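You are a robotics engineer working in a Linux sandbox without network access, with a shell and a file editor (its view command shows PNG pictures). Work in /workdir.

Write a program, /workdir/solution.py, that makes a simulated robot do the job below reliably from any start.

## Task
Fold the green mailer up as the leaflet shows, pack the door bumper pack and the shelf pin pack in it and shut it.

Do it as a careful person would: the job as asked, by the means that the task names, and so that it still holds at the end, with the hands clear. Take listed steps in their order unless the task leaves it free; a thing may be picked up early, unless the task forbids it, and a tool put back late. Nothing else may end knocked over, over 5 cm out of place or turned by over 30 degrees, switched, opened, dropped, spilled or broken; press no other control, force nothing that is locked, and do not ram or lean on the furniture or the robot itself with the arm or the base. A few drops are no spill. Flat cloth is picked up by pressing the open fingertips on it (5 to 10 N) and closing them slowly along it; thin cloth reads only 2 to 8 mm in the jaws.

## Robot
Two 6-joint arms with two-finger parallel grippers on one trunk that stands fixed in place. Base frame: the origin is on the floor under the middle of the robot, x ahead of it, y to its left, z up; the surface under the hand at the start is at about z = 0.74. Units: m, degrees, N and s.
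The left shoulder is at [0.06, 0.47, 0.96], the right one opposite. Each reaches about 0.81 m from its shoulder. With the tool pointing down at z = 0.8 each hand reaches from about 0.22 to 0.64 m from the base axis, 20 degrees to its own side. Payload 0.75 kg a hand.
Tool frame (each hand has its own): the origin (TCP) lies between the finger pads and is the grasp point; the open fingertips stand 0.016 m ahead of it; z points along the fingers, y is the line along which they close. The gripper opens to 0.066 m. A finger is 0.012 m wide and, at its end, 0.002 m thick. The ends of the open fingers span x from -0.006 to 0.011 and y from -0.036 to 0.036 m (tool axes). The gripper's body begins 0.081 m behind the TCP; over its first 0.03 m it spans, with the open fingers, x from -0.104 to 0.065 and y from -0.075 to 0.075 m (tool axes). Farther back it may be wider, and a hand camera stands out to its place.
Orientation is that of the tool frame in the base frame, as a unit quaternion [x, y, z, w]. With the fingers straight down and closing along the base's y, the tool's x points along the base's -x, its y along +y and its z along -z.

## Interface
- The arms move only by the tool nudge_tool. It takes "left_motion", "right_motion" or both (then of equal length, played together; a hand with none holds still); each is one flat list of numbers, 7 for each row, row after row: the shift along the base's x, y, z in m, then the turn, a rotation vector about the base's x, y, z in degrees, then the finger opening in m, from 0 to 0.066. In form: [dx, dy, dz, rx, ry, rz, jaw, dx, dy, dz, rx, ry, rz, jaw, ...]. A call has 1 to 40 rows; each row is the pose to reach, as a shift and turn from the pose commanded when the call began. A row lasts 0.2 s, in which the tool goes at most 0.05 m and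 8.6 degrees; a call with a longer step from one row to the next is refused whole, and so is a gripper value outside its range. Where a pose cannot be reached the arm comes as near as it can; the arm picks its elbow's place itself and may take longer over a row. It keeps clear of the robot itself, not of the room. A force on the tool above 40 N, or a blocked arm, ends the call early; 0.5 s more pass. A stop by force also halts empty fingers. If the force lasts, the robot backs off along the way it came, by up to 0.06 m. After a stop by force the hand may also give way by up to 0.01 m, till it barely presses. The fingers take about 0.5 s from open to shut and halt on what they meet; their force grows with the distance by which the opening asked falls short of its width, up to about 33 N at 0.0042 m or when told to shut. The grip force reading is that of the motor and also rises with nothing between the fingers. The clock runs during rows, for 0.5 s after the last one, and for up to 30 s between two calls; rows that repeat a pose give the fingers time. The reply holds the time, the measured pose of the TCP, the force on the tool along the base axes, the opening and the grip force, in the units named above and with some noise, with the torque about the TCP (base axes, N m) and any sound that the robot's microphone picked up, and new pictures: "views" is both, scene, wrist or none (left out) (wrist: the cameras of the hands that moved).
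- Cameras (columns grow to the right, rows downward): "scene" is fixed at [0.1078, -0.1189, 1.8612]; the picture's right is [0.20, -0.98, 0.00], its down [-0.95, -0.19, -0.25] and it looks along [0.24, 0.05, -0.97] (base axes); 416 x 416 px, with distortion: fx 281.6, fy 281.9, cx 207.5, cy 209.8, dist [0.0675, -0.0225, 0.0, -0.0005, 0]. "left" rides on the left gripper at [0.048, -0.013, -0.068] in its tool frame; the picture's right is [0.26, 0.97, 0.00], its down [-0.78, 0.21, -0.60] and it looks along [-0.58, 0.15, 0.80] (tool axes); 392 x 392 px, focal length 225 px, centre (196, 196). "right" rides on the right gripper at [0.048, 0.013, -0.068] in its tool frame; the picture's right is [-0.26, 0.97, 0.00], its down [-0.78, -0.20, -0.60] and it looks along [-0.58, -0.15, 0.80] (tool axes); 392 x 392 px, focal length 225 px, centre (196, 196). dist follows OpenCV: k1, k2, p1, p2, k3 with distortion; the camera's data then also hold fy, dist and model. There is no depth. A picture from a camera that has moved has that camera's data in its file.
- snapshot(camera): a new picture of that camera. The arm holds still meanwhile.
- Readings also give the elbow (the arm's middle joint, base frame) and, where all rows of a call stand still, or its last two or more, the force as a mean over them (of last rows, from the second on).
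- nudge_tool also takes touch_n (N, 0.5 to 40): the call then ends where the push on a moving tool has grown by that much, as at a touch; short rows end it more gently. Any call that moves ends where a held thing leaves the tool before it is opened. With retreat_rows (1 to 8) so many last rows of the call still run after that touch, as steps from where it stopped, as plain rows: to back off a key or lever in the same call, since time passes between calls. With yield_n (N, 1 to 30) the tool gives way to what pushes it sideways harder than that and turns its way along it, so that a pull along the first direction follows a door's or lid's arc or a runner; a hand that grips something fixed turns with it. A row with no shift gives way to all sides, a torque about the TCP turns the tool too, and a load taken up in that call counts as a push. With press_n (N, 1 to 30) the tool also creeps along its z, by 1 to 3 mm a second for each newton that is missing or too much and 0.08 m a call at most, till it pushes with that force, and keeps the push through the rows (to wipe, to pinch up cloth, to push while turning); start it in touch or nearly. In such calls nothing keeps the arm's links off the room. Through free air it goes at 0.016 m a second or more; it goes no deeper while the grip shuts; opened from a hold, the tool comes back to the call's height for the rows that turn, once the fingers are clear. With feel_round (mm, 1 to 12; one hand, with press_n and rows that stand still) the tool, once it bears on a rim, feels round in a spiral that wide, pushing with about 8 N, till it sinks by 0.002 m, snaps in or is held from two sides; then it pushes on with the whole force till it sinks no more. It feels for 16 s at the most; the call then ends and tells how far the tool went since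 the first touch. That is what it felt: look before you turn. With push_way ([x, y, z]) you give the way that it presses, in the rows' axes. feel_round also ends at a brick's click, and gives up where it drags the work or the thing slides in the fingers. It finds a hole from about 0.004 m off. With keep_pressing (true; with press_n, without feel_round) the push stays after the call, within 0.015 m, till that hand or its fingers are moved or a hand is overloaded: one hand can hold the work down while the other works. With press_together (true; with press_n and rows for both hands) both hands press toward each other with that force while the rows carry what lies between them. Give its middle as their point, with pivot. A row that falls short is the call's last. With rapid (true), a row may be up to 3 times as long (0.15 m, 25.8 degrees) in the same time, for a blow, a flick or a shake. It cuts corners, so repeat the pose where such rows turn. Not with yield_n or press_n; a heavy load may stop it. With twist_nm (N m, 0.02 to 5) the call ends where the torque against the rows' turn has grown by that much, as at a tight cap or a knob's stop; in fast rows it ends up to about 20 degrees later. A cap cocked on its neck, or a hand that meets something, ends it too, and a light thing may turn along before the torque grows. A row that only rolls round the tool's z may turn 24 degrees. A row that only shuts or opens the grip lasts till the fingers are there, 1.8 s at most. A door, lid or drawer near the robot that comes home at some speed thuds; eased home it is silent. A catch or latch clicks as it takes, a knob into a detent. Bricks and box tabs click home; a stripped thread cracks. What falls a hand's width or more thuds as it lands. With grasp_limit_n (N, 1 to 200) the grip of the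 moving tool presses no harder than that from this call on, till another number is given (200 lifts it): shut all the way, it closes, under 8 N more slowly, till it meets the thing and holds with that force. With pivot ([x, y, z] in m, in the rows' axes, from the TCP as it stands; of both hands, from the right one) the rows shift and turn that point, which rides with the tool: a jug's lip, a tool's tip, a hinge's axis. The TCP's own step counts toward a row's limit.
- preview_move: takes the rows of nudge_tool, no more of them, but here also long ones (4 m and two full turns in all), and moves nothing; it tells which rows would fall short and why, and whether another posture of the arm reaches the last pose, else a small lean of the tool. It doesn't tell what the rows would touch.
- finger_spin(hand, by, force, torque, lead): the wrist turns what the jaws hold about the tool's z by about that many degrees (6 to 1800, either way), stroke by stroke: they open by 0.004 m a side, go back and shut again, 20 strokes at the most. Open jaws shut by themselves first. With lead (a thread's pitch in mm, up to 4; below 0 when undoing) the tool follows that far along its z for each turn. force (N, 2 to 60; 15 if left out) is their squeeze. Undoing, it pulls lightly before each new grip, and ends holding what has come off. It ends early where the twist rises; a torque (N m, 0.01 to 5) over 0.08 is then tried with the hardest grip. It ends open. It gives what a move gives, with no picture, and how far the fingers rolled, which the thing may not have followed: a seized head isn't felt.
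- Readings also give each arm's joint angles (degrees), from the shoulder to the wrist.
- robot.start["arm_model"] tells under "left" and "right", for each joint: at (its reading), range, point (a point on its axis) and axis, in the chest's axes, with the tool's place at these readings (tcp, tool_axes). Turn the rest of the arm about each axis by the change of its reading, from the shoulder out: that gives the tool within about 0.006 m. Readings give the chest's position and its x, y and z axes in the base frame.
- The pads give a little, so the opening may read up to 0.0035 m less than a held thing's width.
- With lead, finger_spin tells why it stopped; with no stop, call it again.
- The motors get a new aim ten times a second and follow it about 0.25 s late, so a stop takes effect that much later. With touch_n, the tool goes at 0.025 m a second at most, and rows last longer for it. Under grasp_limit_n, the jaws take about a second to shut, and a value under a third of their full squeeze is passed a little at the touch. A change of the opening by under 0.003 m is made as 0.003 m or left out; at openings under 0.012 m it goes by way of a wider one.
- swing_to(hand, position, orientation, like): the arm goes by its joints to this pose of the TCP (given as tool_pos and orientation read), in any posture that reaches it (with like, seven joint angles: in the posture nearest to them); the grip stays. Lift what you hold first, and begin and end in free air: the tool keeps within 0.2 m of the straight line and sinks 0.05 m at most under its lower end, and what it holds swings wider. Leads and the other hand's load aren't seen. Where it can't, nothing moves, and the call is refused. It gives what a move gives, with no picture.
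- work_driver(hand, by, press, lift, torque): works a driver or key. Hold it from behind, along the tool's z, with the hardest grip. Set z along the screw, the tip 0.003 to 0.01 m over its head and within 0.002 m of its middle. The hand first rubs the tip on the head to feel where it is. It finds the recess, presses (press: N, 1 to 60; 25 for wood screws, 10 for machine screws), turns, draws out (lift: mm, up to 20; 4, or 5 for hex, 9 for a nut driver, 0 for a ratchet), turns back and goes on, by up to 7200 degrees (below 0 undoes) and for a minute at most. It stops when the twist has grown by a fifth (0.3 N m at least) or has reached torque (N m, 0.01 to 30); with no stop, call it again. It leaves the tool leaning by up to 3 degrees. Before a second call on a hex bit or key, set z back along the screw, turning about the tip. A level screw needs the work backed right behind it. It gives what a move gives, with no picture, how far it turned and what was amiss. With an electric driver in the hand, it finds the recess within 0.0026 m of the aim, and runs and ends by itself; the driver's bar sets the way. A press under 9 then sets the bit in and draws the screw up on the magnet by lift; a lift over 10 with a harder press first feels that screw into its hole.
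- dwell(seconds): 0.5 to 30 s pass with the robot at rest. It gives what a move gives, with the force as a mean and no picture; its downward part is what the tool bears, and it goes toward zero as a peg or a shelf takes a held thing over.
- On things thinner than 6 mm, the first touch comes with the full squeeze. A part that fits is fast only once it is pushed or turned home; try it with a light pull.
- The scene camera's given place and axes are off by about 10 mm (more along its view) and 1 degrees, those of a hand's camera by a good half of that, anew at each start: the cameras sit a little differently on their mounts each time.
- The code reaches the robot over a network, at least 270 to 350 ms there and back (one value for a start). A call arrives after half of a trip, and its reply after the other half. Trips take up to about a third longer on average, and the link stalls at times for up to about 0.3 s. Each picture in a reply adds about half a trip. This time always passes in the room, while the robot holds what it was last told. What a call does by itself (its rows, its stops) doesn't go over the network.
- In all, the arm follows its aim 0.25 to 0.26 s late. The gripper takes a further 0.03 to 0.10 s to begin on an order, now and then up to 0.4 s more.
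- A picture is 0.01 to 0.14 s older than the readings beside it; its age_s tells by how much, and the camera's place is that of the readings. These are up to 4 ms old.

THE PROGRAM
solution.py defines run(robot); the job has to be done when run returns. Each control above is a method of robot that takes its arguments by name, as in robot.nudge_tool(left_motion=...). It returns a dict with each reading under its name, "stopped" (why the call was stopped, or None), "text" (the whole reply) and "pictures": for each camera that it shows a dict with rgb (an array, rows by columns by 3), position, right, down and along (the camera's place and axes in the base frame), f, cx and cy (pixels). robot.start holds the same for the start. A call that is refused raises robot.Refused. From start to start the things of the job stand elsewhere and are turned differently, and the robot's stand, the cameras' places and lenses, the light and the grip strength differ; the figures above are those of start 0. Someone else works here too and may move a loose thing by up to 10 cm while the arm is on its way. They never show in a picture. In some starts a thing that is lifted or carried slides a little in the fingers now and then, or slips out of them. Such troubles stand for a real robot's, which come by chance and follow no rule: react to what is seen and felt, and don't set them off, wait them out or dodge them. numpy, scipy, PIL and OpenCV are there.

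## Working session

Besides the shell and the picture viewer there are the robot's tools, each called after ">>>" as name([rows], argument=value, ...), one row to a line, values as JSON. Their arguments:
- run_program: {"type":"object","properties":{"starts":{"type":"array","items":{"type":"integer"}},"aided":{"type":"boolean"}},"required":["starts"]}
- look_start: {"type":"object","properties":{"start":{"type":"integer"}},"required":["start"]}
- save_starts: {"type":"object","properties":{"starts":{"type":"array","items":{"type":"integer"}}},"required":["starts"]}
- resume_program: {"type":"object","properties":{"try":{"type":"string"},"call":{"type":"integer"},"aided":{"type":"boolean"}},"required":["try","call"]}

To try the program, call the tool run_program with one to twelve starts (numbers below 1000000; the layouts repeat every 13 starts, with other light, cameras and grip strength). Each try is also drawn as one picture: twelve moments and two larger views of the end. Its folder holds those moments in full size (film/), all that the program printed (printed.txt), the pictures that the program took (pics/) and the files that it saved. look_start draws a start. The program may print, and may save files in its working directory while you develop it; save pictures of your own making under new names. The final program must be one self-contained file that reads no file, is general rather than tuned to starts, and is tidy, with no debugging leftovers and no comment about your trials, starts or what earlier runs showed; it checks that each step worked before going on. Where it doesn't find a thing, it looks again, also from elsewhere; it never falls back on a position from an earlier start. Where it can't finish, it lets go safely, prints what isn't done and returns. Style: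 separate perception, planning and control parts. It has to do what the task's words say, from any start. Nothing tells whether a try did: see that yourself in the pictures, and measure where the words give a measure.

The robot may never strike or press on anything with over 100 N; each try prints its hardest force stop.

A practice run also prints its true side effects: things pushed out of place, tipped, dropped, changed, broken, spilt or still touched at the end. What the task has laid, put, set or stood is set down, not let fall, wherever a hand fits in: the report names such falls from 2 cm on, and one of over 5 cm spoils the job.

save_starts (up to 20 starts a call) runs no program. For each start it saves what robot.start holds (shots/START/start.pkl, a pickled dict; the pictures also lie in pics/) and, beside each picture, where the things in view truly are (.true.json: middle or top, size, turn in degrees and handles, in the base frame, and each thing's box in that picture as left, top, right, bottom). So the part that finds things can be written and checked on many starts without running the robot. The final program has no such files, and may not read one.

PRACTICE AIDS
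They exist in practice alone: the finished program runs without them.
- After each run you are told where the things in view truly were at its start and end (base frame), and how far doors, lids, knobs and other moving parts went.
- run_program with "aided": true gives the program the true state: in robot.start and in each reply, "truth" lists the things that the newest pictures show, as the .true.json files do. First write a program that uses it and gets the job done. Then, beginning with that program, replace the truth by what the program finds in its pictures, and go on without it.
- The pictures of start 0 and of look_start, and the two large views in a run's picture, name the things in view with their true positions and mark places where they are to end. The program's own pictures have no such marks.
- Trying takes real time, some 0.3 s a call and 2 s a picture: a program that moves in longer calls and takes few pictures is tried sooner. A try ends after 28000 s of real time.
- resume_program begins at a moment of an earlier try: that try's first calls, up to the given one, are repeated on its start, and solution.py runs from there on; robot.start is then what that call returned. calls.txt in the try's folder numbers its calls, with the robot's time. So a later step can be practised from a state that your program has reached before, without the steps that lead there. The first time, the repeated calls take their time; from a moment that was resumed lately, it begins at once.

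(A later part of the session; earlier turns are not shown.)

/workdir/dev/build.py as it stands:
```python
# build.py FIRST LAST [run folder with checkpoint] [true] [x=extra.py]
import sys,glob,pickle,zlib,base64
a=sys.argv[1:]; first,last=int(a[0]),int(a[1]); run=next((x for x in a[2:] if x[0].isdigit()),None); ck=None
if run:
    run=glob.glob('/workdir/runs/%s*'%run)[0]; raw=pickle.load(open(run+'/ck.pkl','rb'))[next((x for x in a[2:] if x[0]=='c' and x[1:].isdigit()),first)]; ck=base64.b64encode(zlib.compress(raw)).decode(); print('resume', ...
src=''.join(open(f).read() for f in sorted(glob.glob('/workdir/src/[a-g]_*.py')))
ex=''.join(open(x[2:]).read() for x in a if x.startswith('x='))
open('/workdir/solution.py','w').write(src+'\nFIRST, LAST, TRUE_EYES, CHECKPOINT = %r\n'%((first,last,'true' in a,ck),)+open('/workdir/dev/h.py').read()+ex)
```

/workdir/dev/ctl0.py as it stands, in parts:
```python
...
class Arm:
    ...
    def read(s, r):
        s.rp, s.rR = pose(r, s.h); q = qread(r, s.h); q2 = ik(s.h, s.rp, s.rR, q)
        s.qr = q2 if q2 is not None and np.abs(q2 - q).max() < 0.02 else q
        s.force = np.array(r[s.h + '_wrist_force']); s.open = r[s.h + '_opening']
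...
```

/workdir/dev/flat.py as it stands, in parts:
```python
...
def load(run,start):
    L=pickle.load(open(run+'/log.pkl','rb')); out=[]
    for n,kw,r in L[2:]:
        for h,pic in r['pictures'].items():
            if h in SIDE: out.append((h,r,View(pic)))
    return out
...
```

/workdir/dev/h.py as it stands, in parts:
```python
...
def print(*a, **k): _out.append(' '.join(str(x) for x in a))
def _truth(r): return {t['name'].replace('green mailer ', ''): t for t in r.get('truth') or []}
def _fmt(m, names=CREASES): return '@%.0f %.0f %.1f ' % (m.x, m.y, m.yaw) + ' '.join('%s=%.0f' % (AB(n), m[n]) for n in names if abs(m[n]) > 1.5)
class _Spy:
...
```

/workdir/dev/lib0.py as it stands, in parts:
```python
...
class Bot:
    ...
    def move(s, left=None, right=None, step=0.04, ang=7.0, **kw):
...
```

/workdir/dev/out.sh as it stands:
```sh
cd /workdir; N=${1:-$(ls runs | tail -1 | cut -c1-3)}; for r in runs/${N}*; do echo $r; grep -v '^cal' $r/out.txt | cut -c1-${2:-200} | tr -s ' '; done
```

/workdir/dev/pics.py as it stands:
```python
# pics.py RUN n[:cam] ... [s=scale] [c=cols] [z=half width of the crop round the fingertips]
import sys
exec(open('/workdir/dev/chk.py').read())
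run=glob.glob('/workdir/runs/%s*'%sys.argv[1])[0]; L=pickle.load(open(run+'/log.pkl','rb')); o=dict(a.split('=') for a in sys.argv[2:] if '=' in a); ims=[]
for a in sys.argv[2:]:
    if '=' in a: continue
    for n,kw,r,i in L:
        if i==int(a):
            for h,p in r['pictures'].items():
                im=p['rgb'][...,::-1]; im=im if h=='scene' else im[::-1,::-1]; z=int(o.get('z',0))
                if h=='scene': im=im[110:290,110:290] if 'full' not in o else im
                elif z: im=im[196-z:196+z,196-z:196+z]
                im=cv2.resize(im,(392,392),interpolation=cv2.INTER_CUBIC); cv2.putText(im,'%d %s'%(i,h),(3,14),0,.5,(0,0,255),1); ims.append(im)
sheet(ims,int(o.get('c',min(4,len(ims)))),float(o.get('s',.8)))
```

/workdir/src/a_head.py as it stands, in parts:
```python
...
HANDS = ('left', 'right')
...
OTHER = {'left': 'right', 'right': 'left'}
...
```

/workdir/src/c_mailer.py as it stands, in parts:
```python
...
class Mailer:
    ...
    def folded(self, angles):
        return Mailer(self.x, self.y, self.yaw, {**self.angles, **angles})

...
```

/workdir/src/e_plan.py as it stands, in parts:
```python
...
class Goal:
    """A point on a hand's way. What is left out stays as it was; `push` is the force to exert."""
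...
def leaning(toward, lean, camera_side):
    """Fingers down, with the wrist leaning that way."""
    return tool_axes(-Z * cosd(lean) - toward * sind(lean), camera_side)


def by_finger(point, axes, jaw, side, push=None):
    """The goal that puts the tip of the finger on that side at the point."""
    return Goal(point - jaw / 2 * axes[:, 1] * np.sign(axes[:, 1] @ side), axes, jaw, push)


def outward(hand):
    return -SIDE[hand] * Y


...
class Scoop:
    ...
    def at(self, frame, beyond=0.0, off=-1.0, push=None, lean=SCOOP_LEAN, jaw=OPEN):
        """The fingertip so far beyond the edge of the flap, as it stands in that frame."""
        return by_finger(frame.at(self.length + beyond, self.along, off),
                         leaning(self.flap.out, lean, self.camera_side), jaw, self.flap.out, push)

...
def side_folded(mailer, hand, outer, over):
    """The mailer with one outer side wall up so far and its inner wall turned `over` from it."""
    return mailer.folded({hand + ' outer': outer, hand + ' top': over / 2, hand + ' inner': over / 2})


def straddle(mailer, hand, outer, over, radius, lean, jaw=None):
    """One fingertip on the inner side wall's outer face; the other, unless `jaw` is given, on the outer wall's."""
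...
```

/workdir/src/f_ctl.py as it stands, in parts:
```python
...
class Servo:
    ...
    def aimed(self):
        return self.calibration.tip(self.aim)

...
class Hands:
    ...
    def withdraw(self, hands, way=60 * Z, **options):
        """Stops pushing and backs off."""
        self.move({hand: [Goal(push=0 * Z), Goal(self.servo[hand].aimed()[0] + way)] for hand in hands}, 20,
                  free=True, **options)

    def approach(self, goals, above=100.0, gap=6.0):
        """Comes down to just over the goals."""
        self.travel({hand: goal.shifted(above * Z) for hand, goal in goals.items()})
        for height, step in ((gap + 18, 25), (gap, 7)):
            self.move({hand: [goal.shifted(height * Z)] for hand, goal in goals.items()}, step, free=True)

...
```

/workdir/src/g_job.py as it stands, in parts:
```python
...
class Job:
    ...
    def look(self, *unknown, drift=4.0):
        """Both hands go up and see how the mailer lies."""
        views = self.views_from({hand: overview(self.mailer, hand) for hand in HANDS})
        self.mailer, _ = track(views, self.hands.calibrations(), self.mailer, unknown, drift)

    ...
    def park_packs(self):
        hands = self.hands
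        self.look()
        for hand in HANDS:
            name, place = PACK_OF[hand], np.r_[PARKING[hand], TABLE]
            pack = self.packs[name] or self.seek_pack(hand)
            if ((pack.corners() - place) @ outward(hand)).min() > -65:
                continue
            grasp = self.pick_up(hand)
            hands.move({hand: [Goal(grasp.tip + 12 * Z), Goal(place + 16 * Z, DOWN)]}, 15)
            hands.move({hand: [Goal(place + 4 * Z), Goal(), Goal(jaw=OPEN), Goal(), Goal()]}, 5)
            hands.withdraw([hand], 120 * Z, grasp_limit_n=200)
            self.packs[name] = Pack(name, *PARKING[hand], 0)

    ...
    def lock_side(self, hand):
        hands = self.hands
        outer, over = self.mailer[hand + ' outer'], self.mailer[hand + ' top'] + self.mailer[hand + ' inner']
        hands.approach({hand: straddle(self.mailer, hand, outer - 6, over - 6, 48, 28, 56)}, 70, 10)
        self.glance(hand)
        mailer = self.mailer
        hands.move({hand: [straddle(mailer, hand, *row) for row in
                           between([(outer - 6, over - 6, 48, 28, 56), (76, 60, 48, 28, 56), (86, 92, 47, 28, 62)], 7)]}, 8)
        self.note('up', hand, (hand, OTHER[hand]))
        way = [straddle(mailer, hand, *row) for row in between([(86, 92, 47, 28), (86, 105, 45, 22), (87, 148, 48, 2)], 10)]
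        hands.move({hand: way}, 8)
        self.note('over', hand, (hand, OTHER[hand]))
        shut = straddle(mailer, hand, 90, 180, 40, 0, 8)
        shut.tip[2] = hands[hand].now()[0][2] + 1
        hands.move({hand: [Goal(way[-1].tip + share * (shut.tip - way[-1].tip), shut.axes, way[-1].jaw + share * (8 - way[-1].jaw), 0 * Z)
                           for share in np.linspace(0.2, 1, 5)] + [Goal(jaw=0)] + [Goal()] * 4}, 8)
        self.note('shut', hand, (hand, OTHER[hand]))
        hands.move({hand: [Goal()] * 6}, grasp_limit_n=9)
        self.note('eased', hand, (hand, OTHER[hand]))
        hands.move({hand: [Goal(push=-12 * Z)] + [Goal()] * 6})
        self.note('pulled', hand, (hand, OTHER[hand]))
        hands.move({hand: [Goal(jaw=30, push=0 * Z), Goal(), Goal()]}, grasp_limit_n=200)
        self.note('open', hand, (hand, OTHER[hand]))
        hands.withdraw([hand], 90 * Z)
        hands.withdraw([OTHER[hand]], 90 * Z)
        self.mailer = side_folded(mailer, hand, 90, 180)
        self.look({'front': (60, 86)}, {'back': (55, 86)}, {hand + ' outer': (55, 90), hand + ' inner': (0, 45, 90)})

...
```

>>> resume_program(try="039_start4", call=286, aided=true)

```text
start 4: the program ran to its end; ended at 861 s after 33 calls; force stops 0; side effects: none; picture: runs/040_start4/film.png
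truly, at the start (base frame, m): green mailer middle [0.334, 0.038, 0.741], turned -94.0 degrees; door bumper pack middle [0.454, -0.21, 0.749], turned 110.0 degrees; green mailer inside top [0.338, 0.038, 0.743], turned -94.0 degrees; shelf pin pack middle [0.48, 0.357, 0.749], turned -172.0 degrees; green mailer right outer wall middle [0.323, -0.097, 0.741], turned to 0.0 degrees (shut 90.0, open 0.0); green mailer right wall top middle [0.321, -0.131, 0.741], turned to 0.0 degrees (shut 90.0, open 0.0); green mailer right back ear middle [0.418, -0.098, 0.741], turned to 0.0 degrees (shut 90.0, open 0.0); green mailer right inner wall middle [0.318, -0.166, 0.741], turned to 0.0 degrees (shut 90.0, open 0.0); green mailer right front ear middle [0.23, -0.083, 0.741], turned to -0.0 degrees (shut 90.0, open 0.0); green mailer back wall middle [0.429, 0.031, 0.741], turned to -0.0 degrees (shut 90.0, open 0.0); green mailer front wall middle [0.239, 0.045, 0.741], turned to 0.0 degrees (shut 90.0, open 0.0); green mailer left wall top middle [0.347, 0.207, 0.741], turned to 0.0 degrees (shut 90.0, open 0.0); green mailer right lid wing middle [0.515, -0.092, 0.741], turned to 0.0 degrees (shut 90.0, open 0.0); green mailer left inner wall middle [0.349, 0.241, 0.741], turned to 0.0 degrees (shut 90.0, open 0.0); green mailer left outer wall middle [0.344, 0.173, 0.741], turned to 0.0 degrees (shut 90.0, open 0.0); green mailer lid middle [0.523, 0.023, 0.741], turned to -0.0 degrees (shut 90.0, open 0.0)
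truly, at the end (base frame, m): green mailer middle [0.36, 0.018, 0.741], turned -89.0 degrees; door bumper pack middle [0.358, -0.371, 0.749], turned 1.0 degrees; green mailer inside top [0.364, 0.019, 0.743], turned -89.0 degrees; shelf pin pack middle [0.332, 0.455, 0.749], turned -179.0 degrees; green mailer left inner wall middle [0.358, 0.181, 0.822], turned to 17.3 degrees (shut 90.0, open 0.0); green mailer left lid wing middle [0.466, 0.135, 0.854], turned to 8.2 degrees (shut 90.0, open 0.0); green mailer right wall top middle [0.361, -0.082, 0.806], turned to 69.4 degrees (shut 90.0, open 0.0); green mailer right lid wing middle [0.471, -0.096, 0.852], turned to 0.1 degrees (shut 90.0, open 0.0); green mailer left wall top middle [0.358, 0.166, 0.791], turned to 1.4 degrees (shut 90.0, open 0.0); green mailer left front ear middle [0.324, 0.117, 0.771], turned to 92.7 degrees (shut 90.0, open 0.0); green mailer right inner wall middle [0.361, -0.078, 0.776], turned to 109.2 degrees (shut 90.0, open 0.0); green mailer right outer wall middle [0.361, -0.085, 0.773], turned to 89.9 degrees (shut 90.0, open 0.0); green mailer left outer wall middle [0.358, 0.143, 0.765], turned to 48.0 degrees (shut 90.0, open 0.0); green mailer left back ear middle [0.396, 0.117, 0.773], turned to 93.2 degrees (shut 90.0, open 0.0); green mailer right back ear middle [0.398, -0.081, 0.773], turned to 89.6 degrees (shut 90.0, open 0.0); green mailer lid middle [0.469, 0.02, 0.851], turned to -39.2 degrees (shut 90.0, open 0.0)
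truly, parts that move: green mailer right outer wall turns from 90 (shut) to 0 (open) degrees: 0 at the start, 0 to 91.6 on the way, 89.9 at the end; green mailer right wall top turns from 90 (shut) to 0 (open) degrees: 0 at the start, 0 to 97.8 on the way, 69.4 at the end; green mailer right back ear turns from 90 (shut) to 0 (open) degrees: 0 at the start, -33.3 to 156.7 on the way, 89.6 at the end; green mailer right inner wall turns from 90 (shut) to 0 (open) degrees: 0 at the start, 0 to 110.1 on the way, 109.2 at the end; green mailer right front ear turns from 90 (shut) to 0 (open) degrees: -0 at the start, -30.3 to 162 on the way, 89.6 at the end; green mailer back wall turns from 90 (shut) to 0 (open) degrees: -0 at the start, -0 to 92.1 on the way, 87.1 at the end; green mailer front wall turns from 90 (shut) to 0 (open) degrees: 0 at the start, 0 to 92.1 on the way, 91.1 at the end; green mailer left wall top turns from 90 (shut) to 0 (open) degrees: 0 at the start, -0.4 to 7.5 on the way, 1.4 at the end
```

```bash
cd /workdir; sh dev/out.sh | sed 's/lfe=[0-9]* lbe=[0-9]* //'
```

```text
runs/040_start4
== step 8 lock the right side wall call 286 t 791
295 TRUE @363 14 -90.0 front=92 back=87 lid=-39 lo=48 li=17 lw=8 rfe=91 rbe=93 ro=50 rt=4 ri=3
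298 up @363 14 -90.0 front=92 back=87 lo=48 rfe=91 rbe=93 ro=90 rt=67 ri=20 | miss [ 3. 2.4 -1. ] F [ 4.3 -3.1 2.9] op 61.6
301 over @363 14 -90.0 front=91 back=87 lo=48 rfe=91 rbe=90 ro=89 rt=98 ri=48 | miss [-0.6 1.7 2.4] F [ 2.9 -2.1 3.3] op 34.1
304 shut @363 14 -90.0 front=91 back=87 lo=48 rfe=90 rbe=90 ro=90 rt=70 ri=110 | miss [0.8 2.1 1.2] F [-2.4 2.4 -3.6] op 8.1
307 eased @363 14 -90.0 front=91 back=87 lo=48 rfe=90 rbe=90 ro=90 rt=70 ri=110 | miss [1. 2.1 1.2] F [-2.6 2.9 -7.4] op 8.8
310 pulled @363 14 -90.0 front=91 back=87 lo=48 rfe=90 rbe=90 ro=90 rt=71 ri=109 | miss [0.9 2.1 0.9] F [ 1.7 -0.8 9.1] op 8.8
313 open @363 14 -90.0 front=91 back=87 lo=48 rfe=90 rbe=90 ro=90 rt=69 ri=109 | miss [ 1.7 -0.8 -2. ] F [ 0.2 -0.3 -1.5] op 29.7
319 TRUE @363 14 -90.0 front=91 back=87 lid=-39 lo=48 li=17 lw=8 rfe=90 rbe=90 ro=90 rt=69 ri=109
== end call 319 t 860
```

```bash
cd /workdir; python3 dev/pics.py 040 303 312 318 319 c=2 s=1.3; python3 - <<'E'
import pickle
L=pickle.load(open('runs/040_start4/log.pkl','rb'))
for n,kw,r,i in L:
    if i in (302,308,311): print(i,{k:v for k,v in r.items() if k not in('truth','pictures','text') and not k.startswith(('left','chest'))}); print(r['text'][:200])
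E
```

```text
302 {'stopped': None, 'time': 832.8, 'right_tool_pos': [0.3596, -0.081, 0.7881], 'right_orientation': [-0.006, 0.999, 0.014, 0.052], 'right_wrist_force': [2.4, 2.4, -3.6], 'right_mean force': [2.28, 2.26, -2.65], 'right_ft_torque': [0.02, 0.08, -0.02], 'right_opening': 0.0081, 'right_grip_force': 29.4, 'right_joint angles': [54.0, 37.5, 0.0, 88.1, -5.1, 49.6, 56.4], 'right_elbow': [0.1949, -0.2838, 1.162], "right joints allow a turn about the tool's z of": [120.0, -230.0]}
time: 832.8
left_tool_pos: [0.3753, 0.0555, 0.7565]
left_orientation: [0.932, -0.309, 0.182, 0.056]
left_wrist_force: [-1.5, 2.1, 28.8]
left_mean force: [-1.2, 2.09, 28.65]
left_ft_torque: [-0.11, -0.
308 {'stopped': None, 'time': 839.5, 'right_tool_pos': [0.3596, -0.0811, 0.7878], 'right_orientation': [-0.007, 0.998, 0.014, 0.053], 'right_wrist_force': [-0.8, -1.7, 9.1], 'right_mean force': [0.2, -1.34, 8.99], 'right_ft_torque': [0.09, -0.1, 0.02], 'right_opening': 0.0088, 'right_grip_force': 11.7, 'right_joint angles': [54.0, 37.6, 0.0, 88.1, -5.2, 49.6, 56.4], 'right_elbow': [0.195, -0.284, 1.1611], "right joints allow a turn about the tool's z of": [120.0, -230.0]}
time: 839.5
left_tool_pos: [0.3753, 0.0554, 0.7565]
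left_orientation: [0.932, -0.309, 0.182, 0.056]
left_wrist_force: [-0.6, 1.7, 27.2]
left_mean force: [-0.04, 0.65, 26.64]
left_ft_torque: [-0.05, -0
311 {'stopped': None, 'time': 842.2, 'right_tool_pos': [0.3569, -0.0817, 0.7849], 'right_orientation': [-0.009, 0.999, 0.01, 0.048], 'right_wrist_force': [-0.3, -0.2, -1.5], 'right_mean force': [-0.41, 0.02, -1.13], 'right_ft_torque': [0.05, -0.11, 0.07], 'right_opening': 0.0297, 'right_grip_force': 0.1, 'right_joint angles': [54.1, 37.9, 0.0, 88.1, -4.8, 49.9, 56.0], 'right_elbow': [0.1963, -0.2831, 1.1601], "right joints allow a turn about the tool's z of": [120.0, -230.0]}
time: 842.2
left_tool_pos: [0.3753, 0.0554, 0.7565]
left_orientation: [0.932, -0.309, 0.182, 0.056]
left_wrist_force: [-0.9, 1.6, 28.9]
left_mean force: [-1.51, 2.28, 29.45]
left_ft_torque: [-0.07, -0
```

View /workdir/v/m.png

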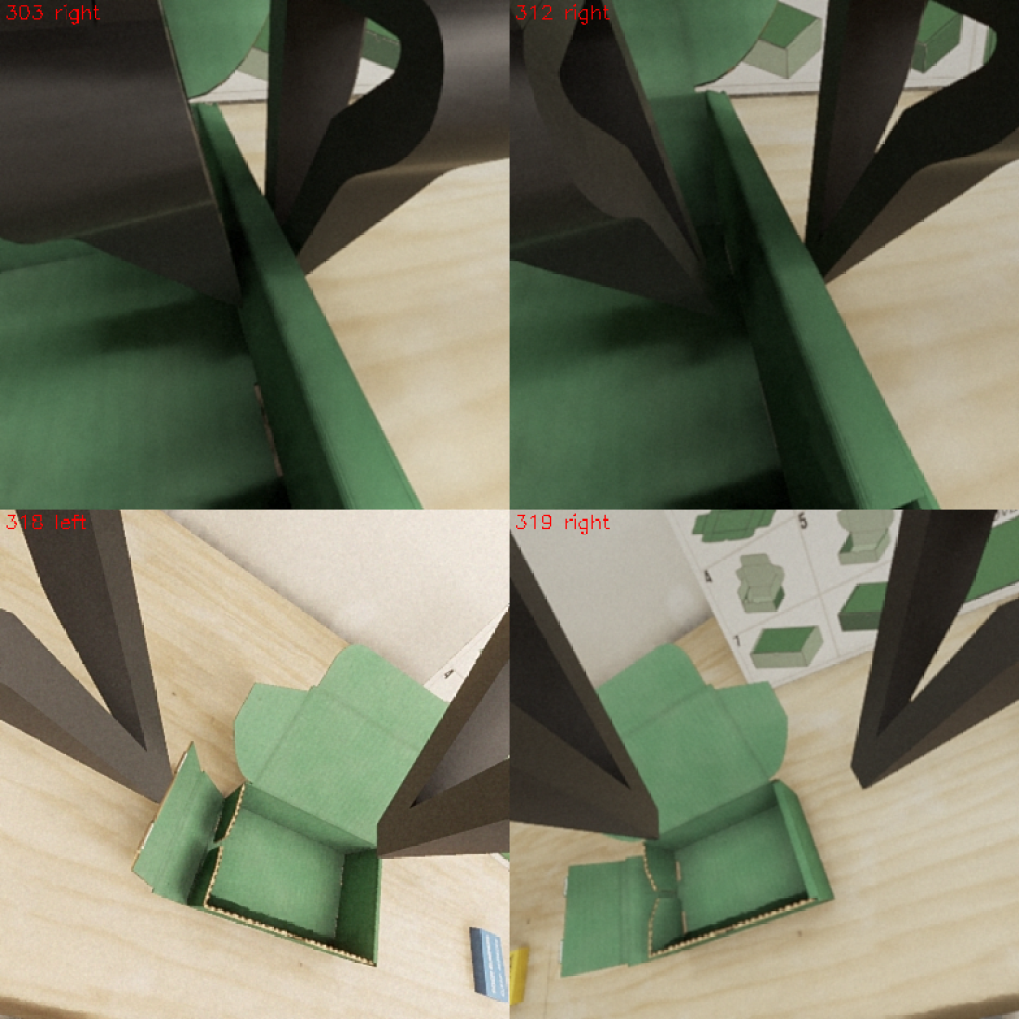

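```bash
cd /workdir; cat > dev/e18.py <<'E'

def _exp(s):
    hands, m, hand = s.hands, s.mailer, 'right'
    g = Goal(m.at(99, 0, 68), leaning(outward(hand), 0, -outward(hand)), 0)
    hands.approach({hand: g}, 80, 5)
    for f in (8, 16, 24, 32):
        hands.move({hand: [Goal(g.tip - 2 * Z, push=-f * Z)] + [Goal()] * 5}, 4); s.note('press %d' % f, hand, HANDS)
    hands.withdraw([hand], 80 * Z); s.look()
Job.steps = lambda s: [('x', lambda: _exp(s))] * 12
E
python3 dev/build.py 9 9 040 true x=dev/e18.py; python3 dev/dry.py 4 | head
```

```text
resume 040_start4 call 319
== step 9 x call 319 t 0
   4 _exp hands.move({hand: [Goal(g.tip - 2 * Z, push=-f * Z :: r.tip/rt -1 r.tip/ri 0 r.tip/ro 1
== end call 330 t 30
dry 9 calls 30 s
```

>>> resume_program(try="040_start4", call=319, aided=true)

```text
start 4: the program ran to its end; ended at 895 s after 19 calls; force stops 0; side effects: none; picture: runs/041_start4/film.png
truly, at the start (base frame, m): green mailer middle [0.334, 0.038, 0.741], turned -94.0 degrees; door bumper pack middle [0.454, -0.21, 0.749], turned 110.0 degrees; green mailer inside top [0.338, 0.038, 0.743], turned -94.0 degrees; shelf pin pack middle [0.48, 0.357, 0.749], turned -172.0 degrees; green mailer right outer wall middle [0.323, -0.097, 0.741], turned to 0.0 degrees (shut 90.0, open 0.0); green mailer right wall top middle [0.321, -0.131, 0.741], turned to 0.0 degrees (shut 90.0, open 0.0); green mailer right back ear middle [0.418, -0.098, 0.741], turned to 0.0 degrees (shut 90.0, open 0.0); green mailer right inner wall middle [0.318, -0.166, 0.741], turned to 0.0 degrees (shut 90.0, open 0.0); green mailer right front ear middle [0.23, -0.083, 0.741], turned to -0.0 degrees (shut 90.0, open 0.0); green mailer back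 wall middle [0.429, 0.031, 0.741], turned to -0.0 degrees (shut 90.0, open 0.0); green mailer front wall middle [0.239, 0.045, 0.741], turned to 0.0 degrees (shut 90.0, open 0.0); green mailer left wall top middle [0.347, 0.207, 0.741], turned to 0.0 degrees (shut 90.0, open 0.0); green mailer right lid wing middle [0.515, -0.092, 0.741], turned to 0.0 degrees (shut 90.0, open 0.0); green mailer left inner wall middle [0.349, 0.241, 0.741], turned to 0.0 degrees (shut 90.0, open 0.0); green mailer left outer wall middle [0.344, 0.173, 0.741], turned to 0.0 degrees (shut 90.0, open 0.0); green mailer lid middle [0.523, 0.023, 0.741], turned to -0.0 degrees (shut 90.0, open 0.0)
truly, at the end (base frame, m): green mailer middle [0.36, 0.018, 0.741], turned -89.0 degrees; door bumper pack middle [0.358, -0.371, 0.749], turned 1.0 degrees; green mailer inside top [0.364, 0.018, 0.743], turned -89.0 degrees; shelf pin pack middle [0.332, 0.455, 0.749], turned -179.0 degrees; green mailer left inner wall middle [0.358, 0.181, 0.822], turned to 17.3 degrees (shut 90.0, open 0.0); green mailer left lid wing middle [0.466, 0.135, 0.854], turned to 8.2 degrees (shut 90.0, open 0.0); green mailer right wall top middle [0.361, -0.082, 0.806], turned to 69.7 degrees (shut 90.0, open 0.0); green mailer left wall top middle [0.358, 0.166, 0.791], turned to 1.3 degrees (shut 90.0, open 0.0); green mailer right lid wing middle [0.471, -0.096, 0.852], turned to 0.1 degrees (shut 90.0, open 0.0); green mailer left front ear middle [0.324, 0.117, 0.771], turned to 92.7 degrees (shut 90.0, open 0.0); green mailer left outer wall middle [0.358, 0.143, 0.765], turned to 48.0 degrees (shut 90.0, open 0.0); green mailer right inner wall middle [0.361, -0.078, 0.776], turned to 108.4 degrees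 (shut 90.0, open 0.0); green mailer right outer wall middle [0.361, -0.085, 0.773], turned to 89.8 degrees (shut 90.0, open 0.0); green mailer left back ear middle [0.396, 0.117, 0.773], turned to 93.2 degrees (shut 90.0, open 0.0); green mailer lid middle [0.469, 0.02, 0.851], turned to -39.2 degrees (shut 90.0, open 0.0); green mailer tuck flap middle [0.53, 0.021, 0.918], turned to 0.0 degrees (shut 90.0, open 0.0)
truly, parts that move: green mailer right outer wall turns from 90 (shut) to 0 (open) degrees: 0 at the start, 0 to 90.3 on the way, 89.8 at the end; green mailer right wall top turns from 90 (shut) to 0 (open) degrees: 0 at the start, 0 to 97.8 on the way, 69.7 at the end; green mailer right back ear turns from 90 (shut) to 0 (open) degrees: 0 at the start, 0 to 92.7 on the way, 89.6 at the end; green mailer right inner wall turns from 90 (shut) to 0 (open) degrees: 0 at the start, 0 to 110.1 on the way, 108.4 at the end; green mailer right front ear turns from 90 (shut) to 0 (open) degrees: -0 at the start, -0 to 91.3 on the way, 89.6 at the end; green mailer back wall turns from 90 (shut) to 0 (open) degrees: -0 at the start, -0 to 87.3 on the way, 87.1 at the end; green mailer front wall turns from 90 (shut) to 0 (open) degrees: 0 at the start, 0 to 92.1 on the way, 91.1 at the end; green mailer left wall top turns from 90 (shut) to 0 (open) degrees: 0 at the start, 0 to 1.4 on the way, 1.3 at the end
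```

```bash
cd /workdir; sh dev/out.sh | sed 's/lfe=[0-9]* lbe=[0-9]* //'
```

```text
runs/041_start4
== step 9 x call 319 t 860
325 press 8 @363 14 -90.0 front=91 back=87 lid=-39 li=17 rfe=90 rbe=90 ro=90 rt=69 ri=109 | miss [-0.6 0. 3.2] F [-1.5 1.4 11.2] op 0.0
328 press 16 @363 14 -90.0 front=91 back=87 lid=-39 li=17 rfe=90 rbe=90 ro=90 rt=70 ri=109 | miss [-0.2 0.1 3. ] F [-1.2 -0.6 15.3] op 0.0
331 press 24 @363 14 -90.0 front=91 back=87 lid=-39 li=17 rfe=90 rbe=90 ro=90 rt=70 ri=108 | miss [-0.2 0.2 2.9] F [-0.8 -0.1 23.4] op 0.0
334 press 32 @363 14 -90.0 front=91 back=87 lid=-39 li=17 rfe=90 rbe=90 ro=90 rt=70 ri=108 | miss [-0.2 0.2 2.8] F [-1. -0.4 32. ] op 0.0
338 TRUE @363 14 -90.0 front=91 back=87 lid=-39 lo=48 li=17 lw=8 rfe=90 rbe=90 ro=90 rt=70 ri=108
== end call 338 t 894
```

```bash
cd /workdir; python3 - <<'E'
import pickle,cv2,numpy as np
L=pickle.load(open('runs/040_start4/log.pkl','rb')); P={i:next(iter(r['pictures'].values()))['rgb'] for n,kw,r,i in L if n=='snapshot'}
def crop(i,x0,y0,w,g=.5):
    im=P[i][::-1,::-1,::-1][y0:y0+w,x0:x0+w]; im=(255*(im/255.)**g).astype('u1'); im=cv2.resize(im,(400,400),interpolation=cv2.INTER_CUBIC); cv2.putText(im,str(i),(3,14),0,.5,(0,0,255),1); return im
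print(sorted(P))
ims=[crop(297,0,0,392),crop(300,0,0,392),crop(301,0,0,392),crop(303,150,270,110),crop(309,150,270,110),crop(312,150,270,110)]
cv2.imwrite('v/m.png',np.vstack([np.hstack(ims[:3]),np.hstack(ims[3:])]))
E
```

```text
[295, 297, 298, 300, 301, 303, 304, 306, 307, 309, 310, 312, 313, 318, 319]
```

View /workdir/v/m.png

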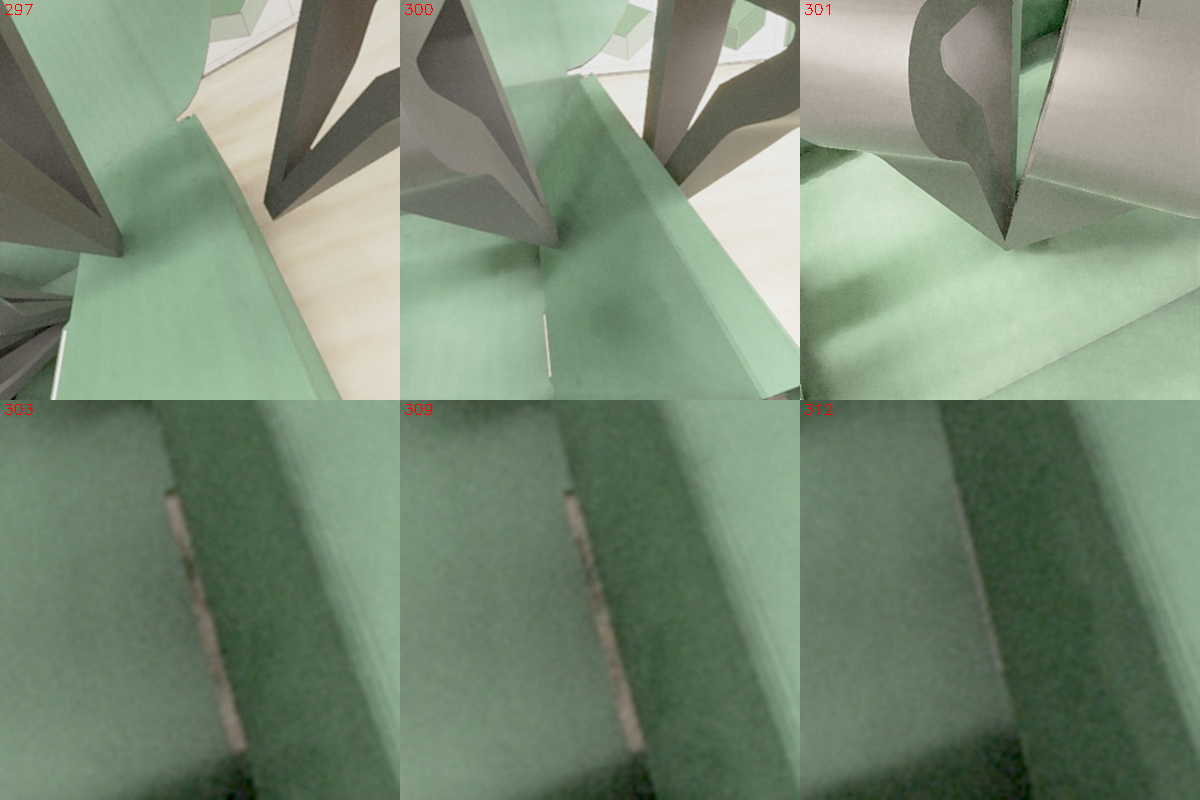

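```bash
cd /workdir; cat > dev/e18.py <<'E'

def _exp(s):
    hands, m, hand = s.hands, s.mailer, 'right'
    axes = straddle(m, hand, 90, 180, 40, 0, 8).axes
    g = Goal(m.at(100, 0, 15), axes, 26)
    hands.approach({hand: g}, 80, 0)
    hands.move({hand: [Goal(jaw=0)] + [Goal()] * 6}, grasp_limit_n=200); s.note('low full', hand)
    hands.move({hand: [Goal(push=-25 * Z)] + [Goal()] * 5}); s.note('full+25', hand)
    hands.move({hand: [Goal()] * 8}, grasp_limit_n=10); s.note('10+25', hand)
    hands.move({hand: [Goal(jaw=26, push=0 * Z)] + [Goal()] * 3}, grasp_limit_n=200); s.note('open', hand)
    # one finger, low, pushing outward and down
    hands.move({hand: [by_finger(m.at(88, 0, 16), axes, 30, -m.right)]}, 4, free=True)
    hands.move({hand: [Goal(hands[hand].aimed()[0] + 2 * m.right, jaw=16), Goal(jaw=10), Goal(), Goal(), Goal(hands[hand].aimed()[0] + 2 * m.right - 6 * Z, push=-6 * Z), Goal(), Goal()]}, 2, grasp_limit_n=5); s.note('5+6', hand)
    hands.move({hand: [Goal(jaw=26, push=0 * Z)] + [Goal()] * 3}, grasp_limit_n=200); s.note('open', hand)
    hands.withdraw([hand], 90 * Z); s.look()
Job.steps = lambda s: [('x', lambda: _exp(s))] * 12
E
sed -i "s/'%s=%.0f' % (AB(n), m\[n\])/('%s=%.1f' if n.split()[-1] in ('top', 'inner', 'outer') and m[n] > 60 else '%s=%.0f') % (AB(n), m[n])/" dev/h.py
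python3 dev/build.py 9 9 040 true x=dev/e18.py; python3 dev/dry.py 4 | head
```

```text
resume 040_start4 call 319
== step 9 x call 319 t 0
   4 _exp hands.move({hand: [Goal(jaw=0)] + [Goal()] * 6}, g :: r.tip/rfe -1 r.tip/rbe -1 r.fing/ro -1 r.fing/rt -0 r.fing/ri -1
   9 _exp hands.move({hand: [Goal(hands[hand].aimed()[0] + 2 :: r.tip/rfe -1 r.tip/rbe -1 r.fing/rt -1 r.tip/ri -1 r.tip/ro 2
   10 _exp hands.move({hand: [Goal(jaw=26, push=0 * Z)] + [Go :: r.tip/ri 2
== end call 333 t 34
dry 12 calls 34 s
```

>>> resume_program(try="040_start4", call=319, aided=true)

```text
start 4: the program ran to its end; ended at 899 s after 20 calls; force stops 0; side effects: none; picture: runs/042_start4/film.png
truly, at the start (base frame, m): green mailer middle [0.334, 0.038, 0.741], turned -94.0 degrees; door bumper pack middle [0.454, -0.21, 0.749], turned 110.0 degrees; green mailer inside top [0.338, 0.038, 0.743], turned -94.0 degrees; shelf pin pack middle [0.48, 0.357, 0.749], turned -172.0 degrees; green mailer right outer wall middle [0.323, -0.097, 0.741], turned to 0.0 degrees (shut 90.0, open 0.0); green mailer right wall top middle [0.321, -0.131, 0.741], turned to 0.0 degrees (shut 90.0, open 0.0); green mailer right back ear middle [0.418, -0.098, 0.741], turned to 0.0 degrees (shut 90.0, open 0.0); green mailer right inner wall middle [0.318, -0.166, 0.741], turned to 0.0 degrees (shut 90.0, open 0.0); green mailer right front ear middle [0.23, -0.083, 0.741], turned to -0.0 degrees (shut 90.0, open 0.0); green mailer back wall middle [0.429, 0.031, 0.741], turned to -0.0 degrees (shut 90.0, open 0.0); green mailer front wall middle [0.239, 0.045, 0.741], turned to 0.0 degrees (shut 90.0, open 0.0); green mailer left wall top middle [0.347, 0.207, 0.741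], turned to 0.0 degrees (shut 90.0, open 0.0); green mailer right lid wing middle [0.515, -0.092, 0.741], turned to 0.0 degrees (shut 90.0, open 0.0); green mailer left inner wall middle [0.349, 0.241, 0.741], turned to 0.0 degrees (shut 90.0, open 0.0); green mailer left outer wall middle [0.344, 0.173, 0.741], turned to 0.0 degrees (shut 90.0, open 0.0); green mailer lid middle [0.523, 0.023, 0.741], turned to -0.0 degrees (shut 90.0, open 0.0)
truly, at the end (base frame, m): green mailer middle [0.358, 0.01, 0.741], turned -89.0 degrees; door bumper pack middle [0.358, -0.371, 0.749], turned 1.0 degrees; green mailer inside top [0.362, 0.01, 0.743], turned -89.0 degrees; shelf pin pack middle [0.332, 0.455, 0.749], turned -179.0 degrees; green mailer left inner wall middle [0.354, 0.174, 0.821], turned to 17.2 degrees (shut 90.0, open 0.0); green mailer left lid wing middle [0.461, 0.128, 0.855], turned to 8.2 degrees (shut 90.0, open 0.0); green mailer right wall top middle [0.361, -0.09, 0.805], turned to 80.6 degrees (shut 90.0, open 0.0); green mailer right lid wing middle [0.469, -0.103, 0.853], turned to 0.1 degrees (shut 90.0, open 0.0); green mailer left wall top middle [0.355, 0.159, 0.79], turned to 1.3 degrees (shut 90.0, open 0.0); green mailer left front ear middle [0.321, 0.108, 0.771], turned to 92.4 degrees (shut 90.0, open 0.0); green mailer right outer wall middle [0.361, -0.093, 0.773], turned to 89.6 degrees (shut 90.0, open 0.0); green mailer right inner wall middle [0.361, -0.086, 0.775], turned to 98.7 degrees (shut 90.0, open 0.0); green mailer left outer wall middle [0.355, 0.135, 0.765], turned to 46.9 degrees (shut 90.0, open 0.0); green mailer left back ear middle [0.392, 0.109, 0.773], turned to 92.9 degrees (shut 90.0, open 0.0); green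 mailer lid middle [0.465, 0.013, 0.852], turned to -39.1 degrees (shut 90.0, open 0.0); green mailer tuck flap middle [0.525, 0.014, 0.92], turned to 0.0 degrees (shut 90.0, open 0.0)
truly, parts that move: green mailer right outer wall turns from 90 (shut) to 0 (open) degrees: 0 at the start, 0 to 90 on the way, 89.6 at the end; green mailer right wall top turns from 90 (shut) to 0 (open) degrees: 0 at the start, 0 to 80.9 on the way, 80.6 at the end; green mailer right back ear turns from 90 (shut) to 0 (open) degrees: 0 at the start, 0 to 89.7 on the way, 89.6 at the end; green mailer right inner wall turns from 90 (shut) to 0 (open) degrees: 0 at the start, 0 to 110.2 on the way, 98.7 at the end; green mailer right front ear turns from 90 (shut) to 0 (open) degrees: -0 at the start, -0 to 89.7 on the way, 89.6 at the end; green mailer back wall turns from 90 (shut) to 0 (open) degrees: -0 at the start, -0 to 88.1 on the way, 88.1 at the end; green mailer front wall turns from 90 (shut) to 0 (open) degrees: 0 at the start, 0 to 91.1 on the way, 91.1 at the end; green mailer left wall top turns from 90 (shut) to 0 (open) degrees: 0 at the start, 0 to 1.4 on the way, 1.3 at the end
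```

```bash
cd /workdir; sh dev/out.sh | sed 's/lfe=[0-9]* lbe=[0-9]* //'
```

```text
runs/042_start4
== step 9 x call 319 t 860
324 low full @363 15 -89.7 front=91 back=87 lid=-39 lo=48 li=17 rbe=90 ro=90.0 rt=69.9 ri=110.2 | miss [-0.1 0.1 -0.3] F [-1. 0.2 5.8] op 8.1
326 full+25 @363 15 -89.5 front=91 back=87 lid=-39 lo=48 li=17 rbe=90 ro=90.0 rt=70.3 ri=109.8 | miss [ 0.2 0.1 -0.5] F [-2. 1.2 20.5] op 8.1
 sound 327 01, 0.0001, 1.0]] heard: click, click
328 10+25 @362 13 -89.8 front=91 back=87 lid=-39 li=17 rfe=90 rbe=90 ro=90.0 rt=80.5 ri=99.9 | miss [ 1.9 -2.5 -8.1] F [-3.7 2.3 11. ] op 8.8
330 open @362 13 -89.8 front=91 back=88 lid=-39 li=17 rfe=90 rbe=90 ro=89.6 rt=80.1 ri=99.1 | miss [ 5.2 -3.1 -8.1] F [ 0. 0.5 -2. ] op 25.7
333 5+6 @361 5 -89.1 front=91 back=88 lid=-39 li=17 rfe=90 rbe=90 ro=90.0 rt=80.9 ri=99.4 | miss [ 3.9 -2.1 -4.5] F [ 2.3 -0.6 -0.3] op 10.8
335 open @361 6 -89.1 front=91 back=88 lid=-39 lo=47 li=17 rbe=90 ro=89.6 rt=80.6 ri=98.7 | miss [ 3. -1.3 -3.9] F [ 0.2 1. -0.3] op 25.7
339 TRUE @361 6 -89.1 front=91 back=88 lid=-39 lo=47 li=17 lw=8 rfe=90 rbe=90 ro=89.6 rt=80.6 ri=98.7
== end call 339 t 898
```

```bash
cd /workdir
python3 - <<'E'
import pickle
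L=pickle.load(open('runs/042_start4/log.pkl','rb'))
for n,kw,r,i in L:
    if i==327: print([ (k,v) for k,v in r.items() if 'click' in str(v) and k!='text'])
p='src/g_job.py'; s=open(p).read()
a=s.index("        hands.move({hand: [Goal()] * 6}, grasp_limit_n=9)"); b=s.index("        self.note('pulled'")
s=s[:a]+'''        hands.move({hand: [Goal(push=-22 * Z), Goal(shut.tip - 4 * Z)] + [Goal()] * 6}, grasp_limit_n=9)
'''+s[b:]
s=s.replace("hands.move({hand: [Goal(jaw=30, push=0 * Z), Goal(), Goal()]}, grasp_limit_n=200)\n        self.note('open', hand, (hand, OTHER[hand]))","hands.move({hand: [Goal(push=0 * Z), Goal(jaw=26), Goal(), Goal()]}, grasp_limit_n=200)")
s=s.replace("        self.note('up', hand, (hand, OTHER[hand]))\n","").replace("self.mailer = side_folded(mailer, hand, 90, 180)","self.mailer = mailer.folded({hand + ' outer': 90, hand + ' top': 81, hand + ' inner': 99})")
s=s.replace("self.look({'front': (60, 86)}, {'back': (55, 86)}, {hand + ' outer': (55, 90), hand + ' inner': (0, 45, 90)})","self.look()")
open(p,'w').write(s)
E
python3 dev/build.py 8 9 039 true; python3 dev/dry.py 4 | head -24
```

```text
[('heard', 'click, click')]
resume 039_start4 call 286
== step 8 lock the right side wall call 286 t 0
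   9 first_side>lock_side hands.move({hand: [straddle(mailer, hand, *row) fo :: r.tip/ri 0 r.fing/ri -1 r.carr/ri 3
   10 first_side>lock_side hands.move({hand: way}, 8) :: r.carr/ri 10 r.rail/ri 7
   11 first_side>lock_side hands.move({hand: [Goal(way[-1].tip + share * (shu :: r.tip/rfe -1 r.tip/rbe -1
   12 first_side>lock_side hands.move({hand: [Goal(push=-22 * Z), Goal(shut.t :: r.tip/rfe -1 r.tip/rbe -1 r.fing/rbe -1
   13 first_side>lock_side hands.move({hand: [Goal(push=0 * Z), Goal(jaw=26), :: r.tip/rfe -1 r.fing/rbe -1
== step 9 lock the left side wall call 306 t 62
   26 second_side>lock_side hands.move({hand: [straddle(mailer, hand, *row) fo :: l.tip/li 2 l.fing/li -1 l.carr/li -1
   27 second_side>lock_side hands.move({hand: way}, 8) :: l.carr/li 4 l.rail/li 7 HANDS 29
   28 second_side>lock_side hands.move({hand: [Goal(way[-1].tip + share * (shu :: HANDS 28 l.tip/lfe 1 l.tip/lbe 0 l.fing/lfe -1 l.fing/lbe -1
   29 second_side>lock_side hands.move({hand: [Goal(push=-22 * Z), Goal(shut.t :: l.fing/lfe -1 l.fing/lbe -1 l.tip/lfe -1 l.rail/li 6
   30 second_side>lock_side hands.move({hand: [Goal(push=0 * Z), Goal(jaw=26), :: l.tip/lfe -1 l.fing/lbe -1 l.rail/li 6
   31 second_side>lock_side hands.withdraw([hand], 90 * Z) :: l.rail/li 6
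== end call 326 t 122
dry 34 calls 122 s
```

>>> resume_program(try="039_start4", call=286, aided=true)

```text
start 4: the program ran to its end; ended at 922 s after 52 calls; force stops 0; side effects: none; picture: runs/043_start4/film.png
truly, at the start (base frame, m): green mailer middle [0.334, 0.038, 0.741], turned -94.0 degrees; door bumper pack middle [0.454, -0.21, 0.749], turned 110.0 degrees; green mailer inside top [0.338, 0.038, 0.743], turned -94.0 degrees; shelf pin pack middle [0.48, 0.357, 0.749], turned -172.0 degrees; green mailer right outer wall middle [0.323, -0.097, 0.741], turned to 0.0 degrees (shut 90.0, open 0.0); green mailer right wall top middle [0.321, -0.131, 0.741], turned to 0.0 degrees (shut 90.0, open 0.0); green mailer right back ear middle [0.418, -0.098, 0.741], turned to 0.0 degrees (shut 90.0, open 0.0); green mailer right inner wall middle [0.318, -0.166, 0.741], turned to 0.0 degrees (shut 90.0, open 0.0); green mailer right front ear middle [0.23, -0.083, 0.741], turned to -0.0 degrees (shut 90.0, open 0.0); green mailer back wall middle [0.429, 0.031, 0.741], turned to -0.0 degrees (shut 90.0, open 0.0); green mailer front wall middle [0.239, 0.045, 0.741], turned to 0.0 degrees (shut 90.0, open 0.0); green mailer left wall top middle [0.347, 0.207, 0.741], turned to 0.0 degrees (shut 90.0, open 0.0); green mailer right lid wing middle [0.515, -0.092, 0.741], turned to 0.0 degrees (shut 90.0, open 0.0); green mailer left inner wall middle [0.349, 0.241, 0.741], turned to 0.0 degrees (shut 90.0, open 0.0); green mailer left outer wall middle [0.344, 0.173, 0.741], turned to 0.0 degrees (shut 90.0, open 0.0); green mailer lid middle [0.523, 0.023, 0.741], turned to -0.0 degrees (shut 90.0, open 0.0)
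truly, at the end (base frame, m): green mailer middle [0.36, 0.019, 0.741], turned -89.0 degrees; door bumper pack middle [0.358, -0.371, 0.749], turned 1.0 degrees; green mailer inside top [0.364, 0.019, 0.743], turned -89.0 degrees; shelf pin pack middle [0.332, 0.455, 0.749], turned -179.0 degrees; green mailer left lid wing middle [0.462, 0.135, 0.856], turned to 8.2 degrees (shut 90.0, open 0.0); green mailer right lid wing middle [0.467, -0.095, 0.853], turned to 0.1 degrees (shut 90.0, open 0.0); green mailer right wall top middle [0.362, -0.081, 0.805], turned to 81.2 degrees (shut 90.0, open 0.0); green mailer left wall top middle [0.359, 0.119, 0.805], turned to 81.2 degrees (shut 90.0, open 0.0); green mailer right outer wall middle [0.362, -0.085, 0.773], turned to 89.6 degrees (shut 90.0, open 0.0); green mailer right inner wall middle [0.361, -0.078, 0.775], turned to 98.1 degrees (shut 90.0, open 0.0); green mailer left outer wall middle [0.359, 0.122, 0.773], turned to 89.6 degrees (shut 90.0, open 0.0); green mailer left inner wall middle [0.359, 0.115, 0.775], turned to 98.1 degrees (shut 90.0, open 0.0); green mailer lid middle [0.465, 0.02, 0.852], turned to -39.0 degrees (shut 90.0, open 0.0); green mailer tuck flap middle [0.523, 0.021, 0.922], turned to 0.0 degrees (shut 90.0, open 0.0); green mailer front wall middle [0.297, 0.018, 0.773], turned to 90.8 degrees (shut 90.0, open 0.0); green mailer back wall middle [0.425, 0.02, 0.773], turned to 89.2 degrees (shut 90.0, open 0.0)
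truly, parts that move: green mailer right outer wall turns from 90 (shut) to 0 (open) degrees: 0 at the start, 0 to 90.4 on the way, 89.6 at the end; green mailer right wall top turns from 90 (shut) to 0 (open) degrees: 0 at the start, 0 to 97.8 on the way, 81.2 at the end; green mailer right back ear turns from 90 (shut) to 0 (open) degrees: 0 at the start, 0 to 92.7 on the way, 89.6 at the end; green mailer right inner wall turns from 90 (shut) to 0 (open) degrees: 0 at the start, 0 to 110.3 on the way, 98.1 at the end; green mailer right front ear turns from 90 (shut) to 0 (open) degrees: -0 at the start, -0 to 91.2 on the way, 89.6 at the end; green mailer back wall turns from 90 (shut) to 0 (open) degrees: -0 at the start, -0 to 89.2 on the way, 89.2 at the end; green mailer front wall turns from 90 (shut) to 0 (open) degrees: 0 at the start, 0 to 92.1 on the way, 90.8 at the end; green mailer left wall top turns from 90 (shut) to 0 (open) degrees: 0 at the start, 0 to 98.1 on the way, 81.2 at the end
```

```bash
cd /workdir; sh dev/out.sh | sed 's/lfe=[0-9]* lbe=[0-9]* //'
```

```text
runs/043_start4
== step 8 lock the right side wall call 286 t 791
295 TRUE @363 15 -89.7 front=92 back=87 lid=-39 lo=48 li=17 lw=8 rfe=91 rbe=93 ro=50 rt=4 ri=3
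299 over @363 14 -89.7 front=91 back=87 lo=48 rfe=91 rbe=90 ro=88.8 rt=97.8 ri=47 | miss [-0.7 1.9 2.3] F [ 3. -2.6 2.8] op 34.8
302 shut @363 15 -89.9 front=91 back=87 lo=48 rfe=90 rbe=90 ro=90.1 rt=70.0 ri=110.1 | miss [1.2 2.2 1.5] F [-2.1 0. -3.3] op 8.1
 sound 303 04, 0.0001, 1.0]] heard: click, click
305 pulled @363 14 -89.7 front=91 back=88 lo=48 rfe=90 rbe=90 ro=89.7 rt=81.3 ri=99.0 | miss [ 1.7 -1.2 -7.2] F [-4.9 3.4 9.4] op 8.8
312 TRUE @363 14 -90.0 front=91 back=88 lid=-39 lo=48 li=17 lw=8 rfe=90 rbe=90 ro=89.6 rt=81.2 ri=98.1
== step 9 lock the left side wall call 312 t 856
321 TRUE @363 14 -90.0 front=91 back=88 lid=-39 lo=48 li=17 lw=8 rfe=90 rbe=90 ro=89.6 rt=81.2 ri=98.1
325 over @363 14 -90.0 front=91 back=88 lo=89.4 lt=98.1 li=48 rfe=90 rbe=90 ro=89.6 rt=81.2 ri=98.1 | miss [0.2 0.2 2. ] F [-2.4 -2.8 4.2] op 33.2
328 shut @363 14 -90.0 front=91 back=88 lo=89.9 lt=71.2 li=108.9 rfe=90 rbe=90 ro=89.6 rt=81.2 ri=98.1 | miss [-1.5 0.5 1.4] F [ 3.8 2.5 -5.5] op 8.4
 sound 329 4, -0.0001, 1.0]] heard: click, click
331 pulled @363 14 -90.0 front=91 back=89 lo=89.7 lt=81.4 li=99.0 rfe=90 rbe=90 ro=89.6 rt=81.2 ri=98.1 | miss [-1.6 -2.1 -5.6] F [ 2.7 2.3 10.5] op 8.8
338 TRUE @363 15 -89.7 front=91 back=89 lid=-39 lo=89.6 lt=81.2 li=98.1 lw=8 rfe=90 rbe=90 ro=89.6 rt=81.2 ri=98.1
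== end call 338 t 921
```

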